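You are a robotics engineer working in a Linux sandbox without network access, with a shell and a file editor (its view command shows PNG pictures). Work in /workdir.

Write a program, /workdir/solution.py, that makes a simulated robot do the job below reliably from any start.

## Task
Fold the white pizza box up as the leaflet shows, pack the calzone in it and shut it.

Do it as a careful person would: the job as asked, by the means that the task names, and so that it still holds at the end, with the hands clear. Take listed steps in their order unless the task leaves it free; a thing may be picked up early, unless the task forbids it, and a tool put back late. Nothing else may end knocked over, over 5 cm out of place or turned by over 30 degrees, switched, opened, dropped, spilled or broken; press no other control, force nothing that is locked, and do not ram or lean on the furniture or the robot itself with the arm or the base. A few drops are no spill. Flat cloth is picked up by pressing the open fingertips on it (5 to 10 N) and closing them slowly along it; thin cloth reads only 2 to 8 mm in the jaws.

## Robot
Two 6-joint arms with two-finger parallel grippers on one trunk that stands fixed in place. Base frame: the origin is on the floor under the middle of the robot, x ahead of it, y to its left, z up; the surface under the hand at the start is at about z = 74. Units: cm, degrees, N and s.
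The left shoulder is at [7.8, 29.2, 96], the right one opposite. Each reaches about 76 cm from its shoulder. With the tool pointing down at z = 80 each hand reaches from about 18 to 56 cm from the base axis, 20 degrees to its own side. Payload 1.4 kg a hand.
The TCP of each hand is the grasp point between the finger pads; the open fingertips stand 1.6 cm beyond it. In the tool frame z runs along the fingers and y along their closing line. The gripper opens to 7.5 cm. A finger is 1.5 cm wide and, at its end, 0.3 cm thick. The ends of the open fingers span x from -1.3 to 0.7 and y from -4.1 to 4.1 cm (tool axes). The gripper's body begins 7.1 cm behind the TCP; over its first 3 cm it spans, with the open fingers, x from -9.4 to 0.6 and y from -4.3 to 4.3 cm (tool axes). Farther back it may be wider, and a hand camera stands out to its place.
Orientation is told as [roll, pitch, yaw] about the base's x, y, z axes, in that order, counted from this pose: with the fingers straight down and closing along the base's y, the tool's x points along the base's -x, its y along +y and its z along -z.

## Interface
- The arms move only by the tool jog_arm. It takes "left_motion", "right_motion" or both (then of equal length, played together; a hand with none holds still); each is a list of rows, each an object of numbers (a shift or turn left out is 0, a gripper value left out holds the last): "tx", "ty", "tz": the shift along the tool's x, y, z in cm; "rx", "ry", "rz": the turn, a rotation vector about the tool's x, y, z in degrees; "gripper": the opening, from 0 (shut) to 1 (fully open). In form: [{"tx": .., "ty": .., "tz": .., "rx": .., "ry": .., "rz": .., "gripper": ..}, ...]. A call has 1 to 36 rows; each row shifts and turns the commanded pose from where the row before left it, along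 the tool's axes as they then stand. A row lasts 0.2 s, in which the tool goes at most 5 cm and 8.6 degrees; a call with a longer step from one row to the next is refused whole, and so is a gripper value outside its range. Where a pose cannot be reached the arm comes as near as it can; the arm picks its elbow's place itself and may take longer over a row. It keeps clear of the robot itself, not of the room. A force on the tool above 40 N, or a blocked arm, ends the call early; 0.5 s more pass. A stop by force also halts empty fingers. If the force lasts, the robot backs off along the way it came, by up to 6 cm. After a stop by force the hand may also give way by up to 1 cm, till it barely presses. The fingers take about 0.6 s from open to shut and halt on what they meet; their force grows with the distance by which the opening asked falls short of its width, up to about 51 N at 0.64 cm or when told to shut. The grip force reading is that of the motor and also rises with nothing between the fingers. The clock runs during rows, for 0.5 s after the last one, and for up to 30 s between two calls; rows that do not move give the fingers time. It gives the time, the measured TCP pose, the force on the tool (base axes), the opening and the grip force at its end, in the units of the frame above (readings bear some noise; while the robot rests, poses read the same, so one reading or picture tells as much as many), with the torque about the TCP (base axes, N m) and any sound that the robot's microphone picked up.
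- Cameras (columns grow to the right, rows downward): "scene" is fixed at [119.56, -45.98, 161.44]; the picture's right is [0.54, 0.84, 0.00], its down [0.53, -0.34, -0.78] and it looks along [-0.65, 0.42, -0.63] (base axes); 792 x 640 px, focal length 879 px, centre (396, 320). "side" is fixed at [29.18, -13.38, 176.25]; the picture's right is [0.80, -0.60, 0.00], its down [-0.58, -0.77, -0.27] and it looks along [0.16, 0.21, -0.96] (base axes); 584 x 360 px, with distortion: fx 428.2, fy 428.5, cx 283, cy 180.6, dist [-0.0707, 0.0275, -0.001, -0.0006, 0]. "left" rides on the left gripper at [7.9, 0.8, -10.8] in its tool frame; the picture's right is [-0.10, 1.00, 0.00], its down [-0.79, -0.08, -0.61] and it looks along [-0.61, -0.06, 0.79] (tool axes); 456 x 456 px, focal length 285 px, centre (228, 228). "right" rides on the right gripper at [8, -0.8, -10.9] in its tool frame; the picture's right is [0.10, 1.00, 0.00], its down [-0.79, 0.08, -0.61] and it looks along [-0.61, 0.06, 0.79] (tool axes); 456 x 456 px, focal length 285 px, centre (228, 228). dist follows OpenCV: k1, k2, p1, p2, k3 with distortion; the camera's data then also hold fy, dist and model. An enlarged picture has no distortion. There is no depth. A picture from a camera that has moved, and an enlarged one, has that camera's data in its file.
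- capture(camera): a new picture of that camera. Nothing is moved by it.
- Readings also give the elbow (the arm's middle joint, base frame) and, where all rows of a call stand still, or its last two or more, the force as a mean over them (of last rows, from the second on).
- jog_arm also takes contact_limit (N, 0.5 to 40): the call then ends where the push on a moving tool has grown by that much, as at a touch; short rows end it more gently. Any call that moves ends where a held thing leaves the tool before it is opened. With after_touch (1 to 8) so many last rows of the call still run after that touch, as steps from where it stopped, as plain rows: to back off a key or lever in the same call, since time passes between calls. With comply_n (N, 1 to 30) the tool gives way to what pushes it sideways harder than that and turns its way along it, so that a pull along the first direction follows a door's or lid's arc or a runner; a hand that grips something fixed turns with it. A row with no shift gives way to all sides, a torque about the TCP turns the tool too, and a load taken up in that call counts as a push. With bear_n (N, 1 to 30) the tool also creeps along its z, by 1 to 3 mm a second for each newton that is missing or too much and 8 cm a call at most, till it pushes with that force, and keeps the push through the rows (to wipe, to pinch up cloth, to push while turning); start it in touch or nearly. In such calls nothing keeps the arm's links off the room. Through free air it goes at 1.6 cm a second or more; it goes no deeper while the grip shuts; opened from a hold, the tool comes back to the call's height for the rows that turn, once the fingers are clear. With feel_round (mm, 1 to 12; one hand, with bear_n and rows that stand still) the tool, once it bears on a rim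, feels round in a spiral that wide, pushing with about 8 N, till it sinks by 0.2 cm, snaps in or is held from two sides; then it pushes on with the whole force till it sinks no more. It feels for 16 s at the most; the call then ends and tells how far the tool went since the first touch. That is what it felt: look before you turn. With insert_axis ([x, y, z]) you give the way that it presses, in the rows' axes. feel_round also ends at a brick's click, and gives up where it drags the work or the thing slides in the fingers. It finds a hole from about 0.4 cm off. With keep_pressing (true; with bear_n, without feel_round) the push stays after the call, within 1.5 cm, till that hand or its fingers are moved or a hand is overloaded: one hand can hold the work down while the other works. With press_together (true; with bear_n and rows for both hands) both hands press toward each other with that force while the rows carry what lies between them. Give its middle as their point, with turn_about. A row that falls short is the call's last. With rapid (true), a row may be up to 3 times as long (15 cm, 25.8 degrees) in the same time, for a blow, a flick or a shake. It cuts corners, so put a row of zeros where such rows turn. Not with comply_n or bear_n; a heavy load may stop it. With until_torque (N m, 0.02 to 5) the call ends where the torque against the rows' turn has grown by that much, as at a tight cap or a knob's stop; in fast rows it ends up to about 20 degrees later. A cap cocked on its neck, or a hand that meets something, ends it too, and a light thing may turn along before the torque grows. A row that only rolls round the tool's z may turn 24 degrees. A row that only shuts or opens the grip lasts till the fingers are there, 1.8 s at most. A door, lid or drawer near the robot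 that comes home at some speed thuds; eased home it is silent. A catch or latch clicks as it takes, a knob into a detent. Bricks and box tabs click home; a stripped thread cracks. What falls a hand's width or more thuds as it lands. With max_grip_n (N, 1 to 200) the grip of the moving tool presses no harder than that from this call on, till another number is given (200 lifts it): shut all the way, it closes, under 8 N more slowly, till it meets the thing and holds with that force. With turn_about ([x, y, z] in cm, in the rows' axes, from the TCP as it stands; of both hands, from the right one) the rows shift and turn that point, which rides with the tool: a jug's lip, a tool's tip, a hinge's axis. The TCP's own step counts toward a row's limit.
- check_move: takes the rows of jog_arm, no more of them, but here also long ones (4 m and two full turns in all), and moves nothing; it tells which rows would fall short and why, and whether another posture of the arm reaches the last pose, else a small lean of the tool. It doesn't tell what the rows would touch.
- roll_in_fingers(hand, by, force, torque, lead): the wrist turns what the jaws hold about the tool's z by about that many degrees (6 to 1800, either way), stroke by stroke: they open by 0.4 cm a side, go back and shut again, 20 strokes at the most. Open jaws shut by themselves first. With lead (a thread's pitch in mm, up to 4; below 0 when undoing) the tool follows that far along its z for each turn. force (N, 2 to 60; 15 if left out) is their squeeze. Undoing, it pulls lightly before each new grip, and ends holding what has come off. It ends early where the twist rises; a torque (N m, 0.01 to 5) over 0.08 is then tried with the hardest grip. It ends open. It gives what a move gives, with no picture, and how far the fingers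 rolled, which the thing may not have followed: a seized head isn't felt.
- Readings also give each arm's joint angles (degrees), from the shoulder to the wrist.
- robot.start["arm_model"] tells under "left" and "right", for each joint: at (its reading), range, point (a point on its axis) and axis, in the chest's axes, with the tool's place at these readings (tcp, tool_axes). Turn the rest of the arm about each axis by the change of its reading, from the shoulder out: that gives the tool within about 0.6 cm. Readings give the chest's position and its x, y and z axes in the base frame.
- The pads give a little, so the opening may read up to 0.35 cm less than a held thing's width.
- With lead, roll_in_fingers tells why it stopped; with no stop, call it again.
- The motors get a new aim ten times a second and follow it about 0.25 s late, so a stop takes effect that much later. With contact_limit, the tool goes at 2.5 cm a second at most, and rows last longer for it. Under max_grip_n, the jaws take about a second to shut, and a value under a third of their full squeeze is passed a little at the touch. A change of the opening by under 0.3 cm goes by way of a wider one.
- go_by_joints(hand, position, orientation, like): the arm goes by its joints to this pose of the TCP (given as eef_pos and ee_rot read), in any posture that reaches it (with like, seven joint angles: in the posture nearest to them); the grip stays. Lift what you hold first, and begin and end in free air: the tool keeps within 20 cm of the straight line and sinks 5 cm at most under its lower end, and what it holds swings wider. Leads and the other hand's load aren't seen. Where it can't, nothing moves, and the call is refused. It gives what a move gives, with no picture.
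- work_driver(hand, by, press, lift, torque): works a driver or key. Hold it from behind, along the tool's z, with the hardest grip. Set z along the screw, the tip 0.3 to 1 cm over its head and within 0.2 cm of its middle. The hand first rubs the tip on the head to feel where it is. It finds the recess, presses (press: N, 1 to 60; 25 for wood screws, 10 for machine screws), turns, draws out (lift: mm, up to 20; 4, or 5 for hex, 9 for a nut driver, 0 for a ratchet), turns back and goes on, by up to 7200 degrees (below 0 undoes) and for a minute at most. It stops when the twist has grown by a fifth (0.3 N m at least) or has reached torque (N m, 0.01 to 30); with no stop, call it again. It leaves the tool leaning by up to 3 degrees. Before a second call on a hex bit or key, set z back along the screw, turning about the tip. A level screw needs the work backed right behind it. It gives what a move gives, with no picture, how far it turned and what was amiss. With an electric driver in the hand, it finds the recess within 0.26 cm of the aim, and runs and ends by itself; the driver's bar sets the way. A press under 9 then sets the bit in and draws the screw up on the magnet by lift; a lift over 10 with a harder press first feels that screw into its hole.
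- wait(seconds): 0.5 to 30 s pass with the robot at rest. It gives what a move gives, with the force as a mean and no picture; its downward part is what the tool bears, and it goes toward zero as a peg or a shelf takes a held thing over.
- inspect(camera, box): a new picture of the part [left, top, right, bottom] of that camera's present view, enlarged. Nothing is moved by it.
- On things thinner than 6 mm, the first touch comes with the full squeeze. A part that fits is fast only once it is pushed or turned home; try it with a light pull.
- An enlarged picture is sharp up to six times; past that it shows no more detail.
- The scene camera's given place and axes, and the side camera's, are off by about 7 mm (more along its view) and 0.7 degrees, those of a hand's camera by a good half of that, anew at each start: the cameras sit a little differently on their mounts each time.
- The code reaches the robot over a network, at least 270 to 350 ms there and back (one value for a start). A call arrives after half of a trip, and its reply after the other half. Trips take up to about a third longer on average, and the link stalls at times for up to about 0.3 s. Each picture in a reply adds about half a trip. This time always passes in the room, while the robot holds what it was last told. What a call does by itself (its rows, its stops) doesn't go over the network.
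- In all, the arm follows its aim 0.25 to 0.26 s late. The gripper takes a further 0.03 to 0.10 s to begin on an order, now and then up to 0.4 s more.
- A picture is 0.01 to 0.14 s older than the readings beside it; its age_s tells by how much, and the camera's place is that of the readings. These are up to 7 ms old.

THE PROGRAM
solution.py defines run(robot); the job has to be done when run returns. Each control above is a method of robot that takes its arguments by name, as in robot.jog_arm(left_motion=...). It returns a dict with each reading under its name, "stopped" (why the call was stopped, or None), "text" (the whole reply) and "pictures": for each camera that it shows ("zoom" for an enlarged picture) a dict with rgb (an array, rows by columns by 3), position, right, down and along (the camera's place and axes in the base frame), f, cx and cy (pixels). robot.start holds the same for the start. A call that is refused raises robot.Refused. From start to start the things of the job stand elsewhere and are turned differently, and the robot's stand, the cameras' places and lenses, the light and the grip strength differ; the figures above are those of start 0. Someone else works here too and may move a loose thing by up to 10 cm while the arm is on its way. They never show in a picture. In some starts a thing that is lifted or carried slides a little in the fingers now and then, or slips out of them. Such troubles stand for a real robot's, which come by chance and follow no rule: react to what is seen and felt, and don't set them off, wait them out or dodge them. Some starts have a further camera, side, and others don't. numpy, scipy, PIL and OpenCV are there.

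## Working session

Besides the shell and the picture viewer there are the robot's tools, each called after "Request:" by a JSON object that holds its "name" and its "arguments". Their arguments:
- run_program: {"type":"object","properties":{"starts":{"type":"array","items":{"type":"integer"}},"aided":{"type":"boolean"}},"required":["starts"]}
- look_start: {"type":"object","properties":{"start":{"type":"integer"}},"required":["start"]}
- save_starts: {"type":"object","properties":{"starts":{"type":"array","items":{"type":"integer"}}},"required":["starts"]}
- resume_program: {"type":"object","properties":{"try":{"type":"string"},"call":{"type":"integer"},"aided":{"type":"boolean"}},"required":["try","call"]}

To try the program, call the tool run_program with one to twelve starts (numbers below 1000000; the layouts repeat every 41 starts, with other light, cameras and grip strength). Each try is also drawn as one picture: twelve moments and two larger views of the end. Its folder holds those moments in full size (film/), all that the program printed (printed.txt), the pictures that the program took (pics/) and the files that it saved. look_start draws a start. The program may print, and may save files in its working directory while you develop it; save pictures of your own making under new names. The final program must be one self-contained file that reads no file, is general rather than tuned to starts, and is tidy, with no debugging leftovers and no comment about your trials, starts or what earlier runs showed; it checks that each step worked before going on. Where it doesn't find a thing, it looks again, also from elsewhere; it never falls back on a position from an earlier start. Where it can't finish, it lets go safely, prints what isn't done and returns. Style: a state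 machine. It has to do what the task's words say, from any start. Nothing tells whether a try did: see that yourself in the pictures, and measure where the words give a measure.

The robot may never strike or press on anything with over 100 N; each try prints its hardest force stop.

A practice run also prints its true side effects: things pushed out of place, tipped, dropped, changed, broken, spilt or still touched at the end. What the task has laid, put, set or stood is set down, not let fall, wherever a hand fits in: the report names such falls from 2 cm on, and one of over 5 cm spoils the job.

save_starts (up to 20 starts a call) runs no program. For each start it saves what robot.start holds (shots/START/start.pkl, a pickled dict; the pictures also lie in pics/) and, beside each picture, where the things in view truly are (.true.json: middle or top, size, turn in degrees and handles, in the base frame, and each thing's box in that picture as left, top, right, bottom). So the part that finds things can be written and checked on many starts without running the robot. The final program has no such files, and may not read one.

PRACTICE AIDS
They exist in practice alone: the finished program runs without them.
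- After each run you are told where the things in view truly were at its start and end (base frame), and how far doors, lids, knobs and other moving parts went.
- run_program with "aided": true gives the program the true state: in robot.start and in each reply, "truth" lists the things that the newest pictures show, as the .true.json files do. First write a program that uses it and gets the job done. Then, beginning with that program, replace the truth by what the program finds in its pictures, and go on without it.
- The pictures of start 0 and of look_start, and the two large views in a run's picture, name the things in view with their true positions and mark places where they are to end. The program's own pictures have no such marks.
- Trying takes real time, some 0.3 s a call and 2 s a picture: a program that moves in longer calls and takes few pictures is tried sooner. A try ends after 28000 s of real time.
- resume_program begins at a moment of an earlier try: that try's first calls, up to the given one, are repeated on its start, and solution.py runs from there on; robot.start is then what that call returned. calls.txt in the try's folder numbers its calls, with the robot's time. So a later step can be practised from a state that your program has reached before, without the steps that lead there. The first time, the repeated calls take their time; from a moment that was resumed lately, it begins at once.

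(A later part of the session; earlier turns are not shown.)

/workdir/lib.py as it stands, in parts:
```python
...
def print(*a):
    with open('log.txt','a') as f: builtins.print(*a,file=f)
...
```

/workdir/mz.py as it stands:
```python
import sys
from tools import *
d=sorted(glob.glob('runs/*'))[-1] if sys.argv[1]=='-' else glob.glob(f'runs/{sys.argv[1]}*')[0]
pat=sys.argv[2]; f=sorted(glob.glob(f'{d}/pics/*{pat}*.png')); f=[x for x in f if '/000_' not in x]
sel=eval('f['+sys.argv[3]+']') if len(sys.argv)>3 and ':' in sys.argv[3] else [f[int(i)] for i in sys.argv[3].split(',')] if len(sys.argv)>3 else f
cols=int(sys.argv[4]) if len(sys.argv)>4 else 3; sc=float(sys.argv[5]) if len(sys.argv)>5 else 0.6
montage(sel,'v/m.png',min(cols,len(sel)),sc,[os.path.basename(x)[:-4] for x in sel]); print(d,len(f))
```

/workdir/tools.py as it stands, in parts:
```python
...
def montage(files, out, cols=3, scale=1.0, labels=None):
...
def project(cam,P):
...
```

Request:
{"name": "resume_program", "arguments": {"try": "025_start22", "call": 66, "aided": true}}

```text
start 22: the program ran to its end; ended at 298 s after 77 calls; force stops 0; side effects: none; picture: runs/027_start22/film.png
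truly, at the start (base frame, cm): white pizza box middle [38.5, 2.6, 74.1], turned 48.0 degrees; calzone middle [62.6, -18.0, 76.7], turned -144.0 degrees; white pizza box inside top [38.4, 2.7, 74.3], turned 48.0 degrees; white pizza box back wall middle [29.8, 10.5, 74.1], turned to -0.0 degrees (shut 90.0, open 0.0); white pizza box right back ear middle [37.4, 18.9, 74.1], turned to 0.0 degrees (shut 90.0, open 0.0); white pizza box lid middle [21.4, 18.1, 74.1], turned to 0.0 degrees (shut 90.0, open 0.0); white pizza box right lid wing middle [28.1, 26.0, 74.1], turned to 0.0 degrees (shut 90.0, open 0.0); white pizza box left back ear middle [22.2, 2.1, 74.1], turned to 0.0 degrees (shut 90.0, open 0.0); white pizza box right side middle [46.1, 11.0, 74.1], turned to 0.0 degrees (shut 90.0, open 0.0); white pizza box left lid wing middle [14.2, 10.7, 74.1], turned to 0.0 degrees (shut 90.0, open 0.0); white pizza box left side middle [30.9, -5.8, 74.1], turned to 0.0 degrees (shut 90.0, open 0.0); white pizza box left front ear middle [39.6, -13.7, 74.1], turned to -0.0 degrees (shut 90.0, open 0.0); white pizza box lid flap middle [13.4, 25.4, 74.1], turned to 0.0 degrees (shut 90.0, open 0.0); white pizza box front wall middle [47.3, -5.4, 74.1], turned to -0.0 degrees (shut 90.0, open 0.0); white pizza box right front ear middle [54.8, 3.1, 74.1], turned to -0.0 degrees (shut 90.0, open 0.0); white pizza box wall top middle [49.5, -7.4, 74.1], turned to -0.0 degrees (shut 90.0, open 0.0)
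truly, at the end (base frame, cm): white pizza box middle [39.3, 2.6, 74.1], turned 60.0 degrees; calzone middle [62.6, -18.0, 76.7], turned -144.0 degrees; white pizza box inside top [39.2, 2.7, 74.3], turned 60.0 degrees; white pizza box right lid wing middle [24.1, 23.2, 74.2], turned to 0.1 degrees (shut 90.0, open 0.0); white pizza box right back ear middle [33.7, 16.5, 76.8], turned to -6.9 degrees (shut 90.0, open 0.0); pizza box leaflet middle [52.0, 40.0, 87.3], turned -45.0 degrees; white pizza box lid middle [19.3, 14.1, 74.1], turned to -0.0 degrees (shut 90.0, open 0.0); white pizza box back wall middle [29.1, 8.5, 74.1], turned to 0.0 degrees (shut 90.0, open 0.0); white pizza box lid flap middle [9.8, 19.5, 74.2], turned to 0.0 degrees (shut 90.0, open 0.0); white pizza box right side middle [43.7, 10.4, 76.8], turned to 85.1 degrees (shut 90.0, open 0.0); white pizza box left front ear middle [44.5, -12.0, 76.3], turned to -6.7 degrees (shut 90.0, open 0.0); white pizza box left side middle [34.4, -6.0, 76.5], turned to 61.6 degrees (shut 90.0, open 0.0); white pizza box left lid wing middle [13.9, 5.4, 74.2], turned to 1.0 degrees (shut 90.0, open 0.0); white pizza box left back ear middle [24.1, -0.4, 76.3], turned to -6.0 degrees (shut 90.0, open 0.0); white pizza box right front ear middle [54.0, 4.7, 76.8], turned to -3.4 degrees (shut 90.0, open 0.0); white pizza box front wall middle [49.6, -3.2, 74.1], turned to -0.0 degrees (shut 90.0, open 0.0)
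truly, parts that move: white pizza box back wall turns from 90 (shut) to 0 (open) degrees: -0 at the start, -0 to 0.1 on the way, 0 at the end; white pizza box right back ear turns from 90 (shut) to 0 (open) degrees: 0 at the start, -18.1 to 0 on the way, -6.9 at the end; white pizza box lid turns from 90 (shut) to 0 (open) degrees: 0 at the start, -0.1 to 0 on the way, -0 at the end; white pizza box right lid wing turns from 90 (shut) to 0 (open) degrees: 0 at the start, 0 to 0.1 on the way, 0.1 at the end; white pizza box left back ear turns from 90 (shut) to 0 (open) degrees: 0 at the start, -8.4 to 0 on the way, -6 at the end; white pizza box right side turns from 90 (shut) to 0 (open) degrees: 0 at the start, 0 to 142.7 on the way, 85.1 at the end; white pizza box left lid wing turns from 90 (shut) to 0 (open) degrees: 0 at the start, 0 to 1.2 on the way, 1 at the end; white pizza box left side turns from 90 (shut) to 0 (open) degrees: 0 at the start, 0 to 77.9 on the way, 61.6 at the end
```

```bash
cd /workdir && ./lg; python3 mz.py - zoom : 1 1
```

```text
/workdir/runs/027_start22
top #7 r tip(-4.84 -0.04 1.71) cmd(-4.9 -0.0 2.7) F(-4 1 2) g0.0 box(0.0 0.0 0.1),56.0,0 rs=76.4 ls=77.9 rfe=-2.8 rbe=-2.8 lfe=-8.4 lbe=-8.4 llw=1.2
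held #8 r tip(-4.80 -0.03 1.73) cmd(-4.9 -0.0 2.7) F(-1 0 0) g0.0 box(0.0 0.0 0.1),56.0,0 rs=76.4 ls=77.9 rfe=-2.8 rbe=-2.8 lfe=-8.4 lbe=-8.4 llw=1.2
off #10 r tip(-12.73 0.18 8.42) cmd(-12.7 -0.0 9.0) F(-0 1 -1) g0.0 box(0.0 0.0 0.1),56.0,0 rs=76.3 ls=60.9 rfe=-2.8 rbe=-2.8 lfe=-7.5 lbe=-7.4 llw=1.2
60 #14 r tip(-5.98 -12.18 -0.08) cmd(-5.5 -11.5 1.4) F(-6 -2 6) g0.0 box(0.4 0.6 0.1),64.0,0 rs=76.3 ls=59.2 rfe=-2.7 rbe=-2.8 lfe=-6.7 lbe=-5.5 llw=1.2
  IK short right 4.3 [32.09 81.2  22.   82.59 89.03 66.25]
  IK short right 6.1 [33.8  81.45 22.   81.94 90.97 68.55]
120 #16 r tip(-5.34 -6.99 -3.10) cmd(-4.9 -7.2 1.4) F(2 -2 2) g0.0 box(0.4 0.6 0.1),65.0,0 rs=76.3 ls=60.9 rfe=-2.7 rbe=-2.8 lfe=-6.7 lbe=-5.5 llw=1.2
  IK short right 6.9 [34.56 81.53 22.   82.19 91.47 69.49]
  IK short right 7.5 [35.1  81.57 22.   82.71 91.69 70.11]
  IK short right 8.0 [35.46 81.6  22.   83.56 91.77 70.49]
  IK short right 8.4 [35.67 81.62 22.   84.93 91.81 70.69]
top #18 r tip(-0.91 -8.62 -0.16) cmd(-6.9 -5.0 1.4) F(2 -3 6) g0.0 box(0.4 0.6 0.1),65.0,0 rs=76.3 ls=60.9 rfe=-2.7 rbe=-2.8 lfe=-6.7 lbe=-5.5 llw=1.2
  IK short right 7.7 [35.68 81.61 22.   82.55 91.79 70.78]
  IK short right 7.3 [37.95 81.63 22.   81.59 90.97 72.99]
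  IK short right 10.4 [37.94 74.62 22.   82.22 90.93 73.02]
  !! ['right hand out of reach, approached as far as the arm can: row 2 (row 2: the arm would meet the other arm; short by 2.2 cm and 1.0 degrees)']
  STOP reach
free #20 r tip(-0.93 -8.59 -0.14) cmd(-0.9 -8.6 -0.1) F(-4 1 4) g0.0 box(0.4 0.6 0.1),65.0,0 rs=76.3 ls=60.9 rfe=-2.7 rbe=-2.8 lfe=-6.7 lbe=-5.5 llw=1.2
  !! ['left hand out of reach, approached as far as the arm can: row 1 (row 1: the arm would meet the other arm; short by 0.9 cm and 1.0 degrees)']
  STOP reach
  !! ['left hand out of reach, approached as far as the arm can: row 1 (row 1: the arm would meet the other arm; short by 2.8 cm and 0.0 degrees)']
  STOP reach
  IK short right 3.7 [34.43 67.38 24.22 81.81 92.21 69.94]
  !! ['right hand out of reach, approached as far as the arm can: row 2 (row 2: joint 4 at its end (1 is at the shoulder); short by 1.3 cm and 1.0 degrees)']
  STOP reach
top #30 l tip(5.04 0.26 3.08) cmd(4.9 -0.0 2.7) F(4 -3 7) g0.0 box(-0.1 -0.0 0.1),64.0,0 rs=141.0 ls=61.0 rfe=-13.5 rbe=-13.5 lfe=-6.7 lbe=-5.6 llw=1.1
held #31 l tip(4.98 0.27 2.96) cmd(4.9 -0.0 2.7) F(4 -2 8) g0.0 box(-0.1 0.0 0.1),64.0,0 rs=142.7 ls=61.0 rfe=-18.2 rbe=-18.1 lfe=-6.7 lbe=-5.6 llw=1.1
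off #33 l tip(12.39 0.22 8.24) cmd(12.6 0.0 9.0) F(0 -1 -1) g0.0 box(-0.1 0.0 0.1),64.0,0 rs=85.1 ls=61.0 rfe=-7.0 rbe=-6.9 lfe=-6.7 lbe=-5.6 llw=1.1
  IK short left 6.3 [ 13.66  80.54  25.45  78.02  71.62 -13.83]
  IK short left 6.5 [ 15.14  79.07  28.32  77.57  71.36 -12.13]
  IK short left 6.3 [ 16.23  79.06  28.32  77.54  71.29 -10.99]
  IK short left 5.9 [17.33 79.02 28.32 77.52 71.49 -9.85]
  IK short left 5.3 [18.49 78.92 28.32 77.52 72.3  -8.65]
  IK short left 4.5 [19.92 78.68 28.32 77.53 74.6  -7.07]
60 #37 l tip(8.45 -6.71 0.42) cmd(5.5 -11.5 1.4) F(6 10 1) g0.0 box(-0.1 0.0 0.1),64.0,0 rs=96.8 ls=61.0 rbe=-6.9 lfe=-6.7 lbe=-5.6 llw=1.1
  IK short left 3.4 [22.19 77.62 29.5  76.86 80.18 -4.35]
  IK short left 2.4 [25.7  77.31 29.5  77.16 90.02 -0.17]
  IK short left 1.4 [29.03 77.59 29.5  77.63 99.87  4.01]
  IK short left 0.7 [ 30.69  78.62  28.28  79.33 105.53   6.37]
  !! ['left hand out of reach, approached as far as the arm can: row 8 (row 8: the arm would meet the other arm; short by 0.3 cm and 3.0 degrees)']
  STOP reach
120 #39 l tip(7.89 -6.12 1.50) cmd(7.9 -6.1 1.5) F(5 5 1) g0.0 box(-0.1 0.0 0.1),64.0,0 rs=120.2 ls=61.0 rfe=0.9 rbe=-6.9 lfe=-6.7 lbe=-5.6 llw=1.1
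  !! ['left hand out of reach, approached as far as the arm can: row 1 (row 1: the arm would meet the other arm; short by 0.7 cm and 2.0 degrees)']
  STOP reach
top #41 l tip(7.86 -6.13 1.52) cmd(7.9 -6.1 1.5) F(5 2 1) g0.0 box(-0.1 0.0 0.1),64.0,0 rs=120.3 ls=61.0 rfe=0.9 rbe=-6.9 lfe=-6.7 lbe=-5.6 llw=1.1
  !! ['left hand out of reach, approached as far as the arm can: row 1 (row 1: the arm would meet the other arm; short by 2.6 cm and 5.0 degrees)']
  STOP reach
free #43 l tip(7.86 -6.12 1.52) cmd(7.9 -6.1 1.5) F(5 3 1) g0.0 box(-0.1 0.0 0.1),64.0,0 rs=120.3 ls=61.0 rfe=0.9 rbe=-6.9 lfe=-6.7 lbe=-5.6 llw=1.1
  IK short left 5.9 [ 27.01  65.92  29.29  84.07 104.43   2.46]
  !! ['left hand out of reach, approached as far as the arm can: row 1 (row 1: the arm would meet the other arm; short by 2.0 cm and 0.0 degrees)']
  STOP reach
  !! ['left hand out of reach, approached as far as the arm can: row 1 (row 1: the arm would meet the other arm; short by 0.9 cm and 3.0 degrees)']
  STOP reach
  !! ['left hand out of reach, approached as far as the arm can: row 2 (row 2: the arm would meet the other arm; short by 0.9 cm and 3.0 degrees)']
  STOP reach
60 #47 l tip(7.49 -5.69 2.28) cmd(7.5 -5.7 2.3) F(2 -10 1) g0.0 box(-0.1 0.0 0.1),64.0,0 rs=121.6 ls=61.0 rfe=-3.1 rbe=-6.9 lfe=-6.7 lbe=-5.6 llw=1.1
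  !! ['left hand out of reach, approached as far as the arm can: row 1 (row 1: the arm would meet the other arm; short by 0.9 cm and 3.0 degrees)']
  STOP reach
120 #49 l tip(7.44 -5.63 2.24) cmd(7.4 -5.6 2.2) F(4 -4 1) g0.0 box(-0.1 0.0 0.1),64.0,0 rs=121.6 ls=61.0 rfe=-3.1 rbe=-6.9 lfe=-6.7 lbe=-5.6 llw=1.1
  !! ['left hand out of reach, approached as far as the arm can: row 1 (row 1: the arm would meet the other arm; short by 0.9 cm and 3.0 degrees)']
  STOP reach
top #51 l tip(7.44 -5.63 2.24) cmd(7.4 -5.6 2.2) F(3 -5 1) g0.0 box(-0.1 0.0 0.1),64.0,0 rs=121.6 ls=61.0 rfe=-3.1 rbe=-6.9 lfe=-6.7 lbe=-5.6 llw=1.1
  !! ['left hand out of reach, approached as far as the arm can: row 1 (row 1: the arm would meet the other arm; short by 1.7 cm and 6.0 degrees)']
  STOP reach
free #53 l tip(7.43 -5.61 2.24) cmd(7.4 -5.6 2.2) F(2 -4 2) g0.0 box(-0.1 0.0 0.1),64.0,0 rs=121.6 ls=61.1 rfe=-3.1 rbe=-6.9 lfe=-6.7 lbe=-5.7 llw=1.0
  !! ['right hand out of reach, approached as far as the arm can: row 1 (row 1: the arm would meet the other arm; short by 2.3 cm and 4.0 degrees)']
  STOP reach
  !! ['right hand out of reach, approached as far as the arm can: row 1 (row 1: the arm would meet the other arm; short by 2.5 cm and 0.0 degrees)']
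  STOP reach
  !! ['right hand out of reach, approached as far as the arm can: row 1 (row 1: the arm would meet the other arm; short by 1.6 cm and 5.0 degrees)']
  STOP reach
  !! ['right hand out of reach, approached as far as the arm can: row 1 (row 1: the arm would meet the other arm; short by 1.5 cm and 6.0 degrees)']
  STOP reach
  IK short left 3.6 [ 27.    71.07  17.72  88.   102.91   2.38]
  !! ['left hand out of reach, approached as far as the arm can: row 1 (row 1: the arm would meet the other arm; short by 2.5 cm and 0.0 degrees)']
  STOP reach
  !! ['left hand out of reach, approached as far as the arm can: row 1 (row 1: the arm would meet the other arm; short by 2.6 cm and 4.0 degrees)']
  STOP reach
  !! ['left hand out of reach, approached as far as the arm can: row 1 (row 1: the arm would meet the other arm; short by 1.0 cm and 2.0 degrees)']
  STOP reach
60 #61 l tip(7.42 -5.61 2.24) cmd(7.4 -5.6 2.2) F(3 -2 1) g0.0 box(-0.1 0.0 0.1),64.0,0 rs=121.6 ls=61.1 rfe=-3.1 rbe=-6.9 lfe=-6.7 lbe=-5.7 llw=1.0
  !! ['left hand out of reach, approached as far as the arm can: row 1 (row 1: the arm would meet the other arm; short by 0.9 cm and 2.0 degrees)']
  STOP reach
120 #63 l tip(7.42 -5.61 2.24) cmd(7.4 -5.6 2.2) F(4 -3 1) g0.0 box(-0.1 0.0 0.1),64.0,0 rs=121.6 ls=61.1 rfe=-3.1 rbe=-6.9 lfe=-6.7 lbe=-5.7 llw=1.0
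  !! ['left hand out of reach, approached as far as the arm can: row 1 (row 1: the arm would meet the other arm; short by 0.9 cm and 3.0 degrees)']
  STOP reach
top #65 l tip(7.42 -5.60 2.24) cmd(7.4 -5.6 2.2) F(4 -4 2) g0.0 box(-0.1 0.0 0.1),64.0,0 rs=121.6 ls=61.1 rfe=-3.1 rbe=-6.9 lfe=-6.7 lbe=-5.7 llw=1.0
  !! ['left hand out of reach, approached as far as the arm can: row 1 (row 1: the arm would meet the other arm; short by 2.1 cm and 7.0 degrees)']
  STOP reach
free #67 l tip(7.42 -5.60 2.24) cmd(7.4 -5.6 2.2) F(4 -3 2) g0.0 box(-0.1 0.0 0.1),64.0,0 rs=121.6 ls=61.1 rfe=-3.1 rbe=-6.9 lfe=-6.7 lbe=-5.7 llw=1.0
  !! ['right hand out of reach, approached as far as the arm can: row 2 (row 2: the arm would meet the other arm; short by 2.7 cm and 0.0 degrees)']
  STOP reach
  !! ['right hand out of reach, approached as far as the arm can: row 1 (row 1: the arm would meet the other arm; short by 2.5 cm and 0.0 degrees)']
  STOP reach
  IK short left 3.1 [ 27.01  70.34  19.27  88.   102.91   2.4 ]
runs/027_start22 1
```

View /workdir/v/m.png

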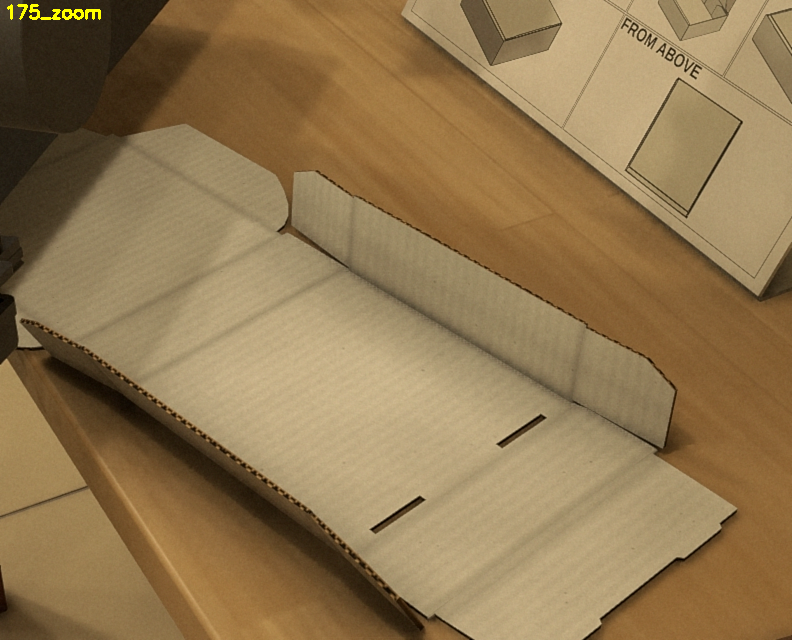

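```bash
cd /workdir && mkdir -p src && cat > src/a_base.py <<'E'
"""Folds the pizza box as the leaflet shows, packs the calzone in it and shuts it."""
import itertools
from collections import namedtuple

import cv2
import numpy as np
from scipy.optimize import least_squares
from scipy.spatial.transform import Rotation

TABLE = 74.0
X, Y, Z = np.eye(3)
HANDS = ('left', 'right')
OTHER = {'left': 'right', 'right': 'left'}


class Trouble(Exception):
    """A step could not be carried out as planned."""


# ---------------------------------------------------------------- geometry

def unit(v):
    v = np.asarray(v, float)
    return v / (np.linalg.norm(v, axis=-1, keepdims=True) + 1e-12)


def sin(degrees):
    return np.sin(np.radians(degrees))


def cos(degrees):
    return np.cos(np.radians(degrees))


def bearing(v):
    return np.degrees(np.arctan2(v[..., 1], v[..., 0]))


def level(degrees):
    """The level unit vector with this bearing."""
    return np.stack([cos(degrees), sin(degrees), np.zeros(np.shape(degrees))], -1)


def wrap(degrees, period=360):
    return (degrees + period / 2) % period - period / 2


def turn(axis, degrees):
    """Rotation matrices about one axis, for one angle or an array of them."""
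    x, y, z = unit(axis)
    cross = np.array([[0, -z, y], [z, 0, -x], [-y, x, 0]])
    degrees = np.asarray(degrees, float)[..., None, None]
    return np.eye(3) + sin(degrees) * cross + (1 - cos(degrees)) * (cross @ cross)


def from_vector(degrees):
    return Rotation.from_rotvec(np.radians(degrees)).as_matrix()


def to_vector(matrix):
    return np.degrees(Rotation.from_matrix(matrix).as_rotvec())


def apply(matrix, v):
    return (matrix @ np.asarray(v, float)[..., None])[..., 0]


def inverse(matrix):
    return np.swapaxes(matrix, -1, -2)


def tool(along, closing):
    """Tool axes with the fingers along one direction, closing as nearly as possible along another."""
    z = unit(along)
    x = unit(np.cross(closing, z))
    z = np.broadcast_to(z, x.shape)
    return np.stack([x, np.cross(z, x), z], -1)
E
cat > src/b_arm.py <<'E'


# ---------------------------------------------------------------- the arms

JOINTS = [0, 1, 3, 4, 5, 6]
DOWN = np.diag([-1.0, 1.0, -1.0])
TIP = 1.6
JAWS = 7.5
STIFFNESS = np.array([75, 75, 75, 13, 12, 10.0])
# Balls (x, y, z, radius) round the hand, in tool axes from the middle between the fingertips.
HAND_BALLS = np.array([
    (-0.3, 0, -0.8, 0.9), (-1.2, 0, -2.8, 1.8), (-2.6, 0, -5.6, 3.0),
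    (-1.8, 2.6, -10.5, 3.0), (-1.8, -2.6, -10.5, 3.0), (-7.0, 2.6, -10.5, 3.0), (-7.0, -2.6, -10.5, 3.0),
    (-4.4, 0, -14.5, 3.6), (-4.4, 0, -18.2, 3.8), (3.0, 0, -14.5, 1.5), (8.2, 0, -13.0, 2.2)])
LINK_RADII = np.array([3.8, 4.2, 3.4, 3.4, 3.4, 3.6, 4.6, 3.6, 3.6])
RADII = np.r_[HAND_BALLS[:3, 3], HAND_BALLS[:, 3], LINK_RADII]
FINGER_BALLS = 6


class Arm:
    """Kinematics of one arm. A pose is the point between the fingertips and the tool's axes."""

    def __init__(self, start, hand):
        model = start['arm_model'][hand]
        at = np.array(model['at'])[JOINTS]
        points = np.array(model['point'])[JOINTS] + start['chest position']
        self.limits = np.array(model['range'], float)[JOINTS]
        self.foot = points[0] * [1, 1, 0]
        flat = (points - self.foot) @ turn(Z, at[0])
        upper, fore = flat[2] - flat[1], flat[3] - flat[2]
        self.shoulder = flat[1] * [1, 0, 1]
        self.upper, self.fore = np.linalg.norm(upper), np.linalg.norm(fore)
        self.bend = np.degrees(np.arctan2(fore[0], fore[2])) - at[1] - at[2]
        pitch = at[1:4].sum()
        down = np.array([sin(pitch), 0, cos(pitch)])
        self.neck = (flat[4] - flat[3]) @ down
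        wrist = points[3] + self.neck * apply(turn(Z, at[0]), down)
        self.hand = np.array(model['tool_axes']) @ (np.add(model['tcp'], start['chest position']) - wrist) + TIP * Z
        self.offsets, self.sag = np.zeros(6), np.zeros(6)

    def chain(self, q):
        """Points on the six joint axes, the axes, and the pose."""
        q = np.asarray(q, float)
        out, side = level(q[..., 0]), level(q[..., 0] + 90)

        def ray(angle):
            return out * sin(angle)[..., None] + Z * cos(angle)[..., None]

        pitch = q[..., 1:4].sum(-1)
        shoulder = self.foot + out * self.shoulder[0] + Z * self.shoulder[2]
        elbow = shoulder + self.upper * ray(q[..., 1])
        neck = elbow + self.fore * ray(q[..., 1] + q[..., 2] + self.bend)
        wrist = neck + self.neck * ray(pitch)
        axes = turn(Z, q[..., 0]) @ turn(Y, pitch - 180) @ turn(X, 90 - q[..., 4]) @ turn(Z, -q[..., 5]) @ DOWN
        points = np.stack([self.foot + 0 * out, shoulder, elbow, neck, wrist, wrist], -2)
        lines = np.stack([Z + 0 * out, side, side, side, ray(pitch + 90), axes[..., 2]], -2)
        return points, lines, wrist + apply(axes, self.hand), axes

    def pose(self, q):
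        return self.chain(q)[2:]

    def solve(self, tip, axes):
        """Joint angles for poses, and how many degrees they keep from the nearest limit."""
        wrist = tip - apply(axes, self.hand) - self.foot
        q1 = bearing(wrist)
        local = turn(Z, -q1) @ axes @ DOWN
        pitch = 180 + np.degrees(np.arctan2(local[..., 0, 2], local[..., 2, 2]))
        q5 = 90 + np.degrees(np.arcsin(np.clip(local[..., 1, 2], -1, 1)))
        q6 = -np.degrees(np.arctan2(local[..., 1, 0], local[..., 1, 1]))
        out = np.hypot(wrist[..., 0], wrist[..., 1]) - self.shoulder[0] - self.neck * sin(pitch)
        up = wrist[..., 2] - self.shoulder[2] - self.neck * cos(pitch)
        stretch = (out ** 2 + up ** 2 - self.upper ** 2 - self.fore ** 2) / (2 * self.upper * self.fore)
        elbow = np.degrees(np.arccos(np.clip(stretch, -1, 1)))
        q2 = np.degrees(np.arctan2(out, up) - np.arctan2(self.fore * sin(elbow), self.upper + self.fore * cos(elbow)))
        q3 = elbow - self.bend
        q = np.stack(np.broadcast_arrays(q1, q2, q3, pitch - q2 - q3, q5, q6), -1)
        room = np.minimum(q - self.limits[:, 0], self.limits[:, 1] - q).min(-1)
        return q, np.minimum(room, (elbow - 22) / 2 - 100 * np.maximum(stretch - 1, 0))

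    def balls(self, q, gap=0.0):
        """Middles of the balls that enclose the arm; their radii are RADII."""
        points, lines, tip, axes = self.chain(q)
        half = np.asarray(gap, float)[..., None, None] / 2 * Y
        fingers = HAND_BALLS[:3, :3]
        local = np.concatenate([fingers - half, fingers + half, HAND_BALLS[3:, :3] + 0 * half], -2)
        shoulder, elbow, neck, wrist = (points[..., k, :] for k in range(1, 5))
        links = [wrist - 5.5 * lines[..., 4, :], neck]
        links += [neck + (elbow - neck) * share for share in (0.2, 0.4, 0.6, 0.8, 1.0)]
        links += [elbow + (shoulder - elbow) * share for share in (0.3, 0.6)]
        return np.concatenate([tip[..., None, :] + local @ inverse(axes), np.stack(links, -2)], -2)

    def load(self, q):
        """Torque of the arm's own weight on each joint, N m."""
        points, lines, tip, axes = self.chain(q)
        middles = [(points[..., 1, :] + points[..., 2, :]) / 2, (points[..., 2, :] + points[..., 3, :]) / 2,
                   points[..., 4, :], points[..., 4, :], tip + apply(axes, [-4, 0, -12.6])]
        total = 0
        for link, (mass, middle) in enumerate(zip((1.3, 0.9, 0.4, 0.4, 0.75), middles), 1):
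            torque = np.sum(lines * np.cross(middle[..., None, :] - points, -0.0981 * mass * Z), -1)
            total = total + torque * (np.arange(6) <= link)
        return total

    def error(self, q):
        """True joint angles less those that the motors read."""
        return self.offsets + self.sag * self.load(q)

    def command(self, tip, axes, force):
        """The pose to ask for, so that the fingertips truly stand at this one and press with this force."""
        q = self.solve(tip, axes)[0]
        points, lines = self.chain(q)[:2]
        torque = np.sum(lines * np.cross(tip[..., None, :] - points, force[..., None, :]), -1) / 100
        return self.pose(np.clip(q - self.error(q) + np.degrees(torque / STIFFNESS), *self.limits.T))


def ball_gap(these, those):
    """The least distance between two arms' balls; leading dimensions broadcast."""
    between = np.linalg.norm(these[..., :, None, :] - those[..., None, :, :], axis=-1)
    return (between - RADII[:, None] - RADII).min((-1, -2))
E
cat > mk.py <<'E'
import glob
open('/workdir/core.py','w').write(''.join(open(f).read() for f in sorted(glob.glob('/workdir/src/*.py'))))
E
python3 mk.py; cat > t1.py <<'E'
from core import *; import pickle, tools
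ims=[]
for s,cam in ((22,'scene'),(0,'scene'),(14,'scene'),(9,'side')):
    st=pickle.load(open(f'shots/{s}/start.pkl','rb')); c=st['pictures'][cam]; im=c['rgb'][...,::-1].copy(); im=np.clip(im*1.6,0,255).astype(np.uint8)
    for h in HANDS:
        A=Arm(st,h); q=np.array(st[h+'_joint angles'])[JOINTS]; t,R=A.pose(q)
        Rr=Rotation.from_euler('xyz',st[h+'_ee_rot'],degrees=True).as_matrix()@DOWN
        print(h,(t-1.6*R[:,2]-st[h+'_eef_pos']).round(2),to_vector(R@Rr.T).round(2),(A.solve(t,R)[0]-q).round(3),A.hand.round(2),round(A.neck,2),round(A.bend,2),round(A.upper,2),round(A.fore,2),A.shoulder.round(2),A.foot)
        for p,r in zip(A.balls(q,7.5),RADII):
            d=(p-c['position'])@c['along']; cv2.circle(im,tuple(tools.project(c,p).astype(int).tolist()),int(r*c['f']/d),(0,255,0),1)
    ims.append(im)
tools.montage(ims,'v/m.png',2,1)
E
python3 t1.py
```

```text
left [-1.19 33.85 -2.38] [ 0.07 -0.01  0.4 ] [ 0.  0. -0.  0. -0. -0.] [ 4.4  -0.05 18.24] 7.39 -8.32 26.4 25.22 [ 0.96 -0.   95.98] [ 6.   30.01  0.  ]
right [ 0.02 -0.03 -0.04] [ 0.01  0.02 -0.  ] [-0. -0.  0. -0.  0. -0.] [ 4.390e+00 -1.000e-02  1.823e+01] 7.4 -13.76 26.4 25.22 [ 2.    0.   95.98] [  6.   -29.99   0.  ]
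left [-0.78 21.5   1.41] [-0.21 -0.06  0.2 ] [ 0.  0. -0.  0. -0. -0.] [ 4.400e+00 -1.000e-02  1.823e+01] 7.4 -16.93 26.4 25.22 [ 1.39 -0.   96.  ] [ 6. 30.  0.]
right [-0.02 -0.   -0.01] [-0.01  0.13 -0.  ] [ 0. -0.  0. -0. -0. -0.] [ 4.4  -0.   18.22] 7.41 -13.76 26.4 25.23 [ 2.  0. 96.] [  6. -30.   0.]
left [-6.14 35.96 13.42] [ 0.77 -0.02  0.4 ] [ 0.  0.  0.  0.  0. -0.] [ 4.400e+00 -1.000e-02  1.824e+01] 7.39 -48.0 26.4 25.22 [ 0.31 -0.   95.99] [ 5.99 29.99  0.  ]
right [0.02 0.   0.03] [ 0.02 -0.09  0.  ] [ 0.  0.  0.  0.  0. -0.] [ 4.4   0.   18.24] 7.4 -13.79 26.39 25.22 [ 2.    0.   95.99] [  5.99 -30.01   0.  ]
left [-0.72 23.21  0.98] [-0.2   0.04  0.2 ] [-0.  0. -0.  0. -0. -0.] [ 4.4  -0.02 18.24] 7.39 -16.0 26.4 25.22 [ 1.33 -0.   96.01] [ 5.99 30.    0.  ]
right [0.01 0.01 0.  ] [-0.   -0.05 -0.  ] [-0.  0. -0.  0. -0.  0.] [ 4.410e+00 -1.000e-02  1.822e+01] 7.4 -13.75 26.4 25.23 [ 2.    0.   96.01] [  5.99 -30.     0.  ]
```

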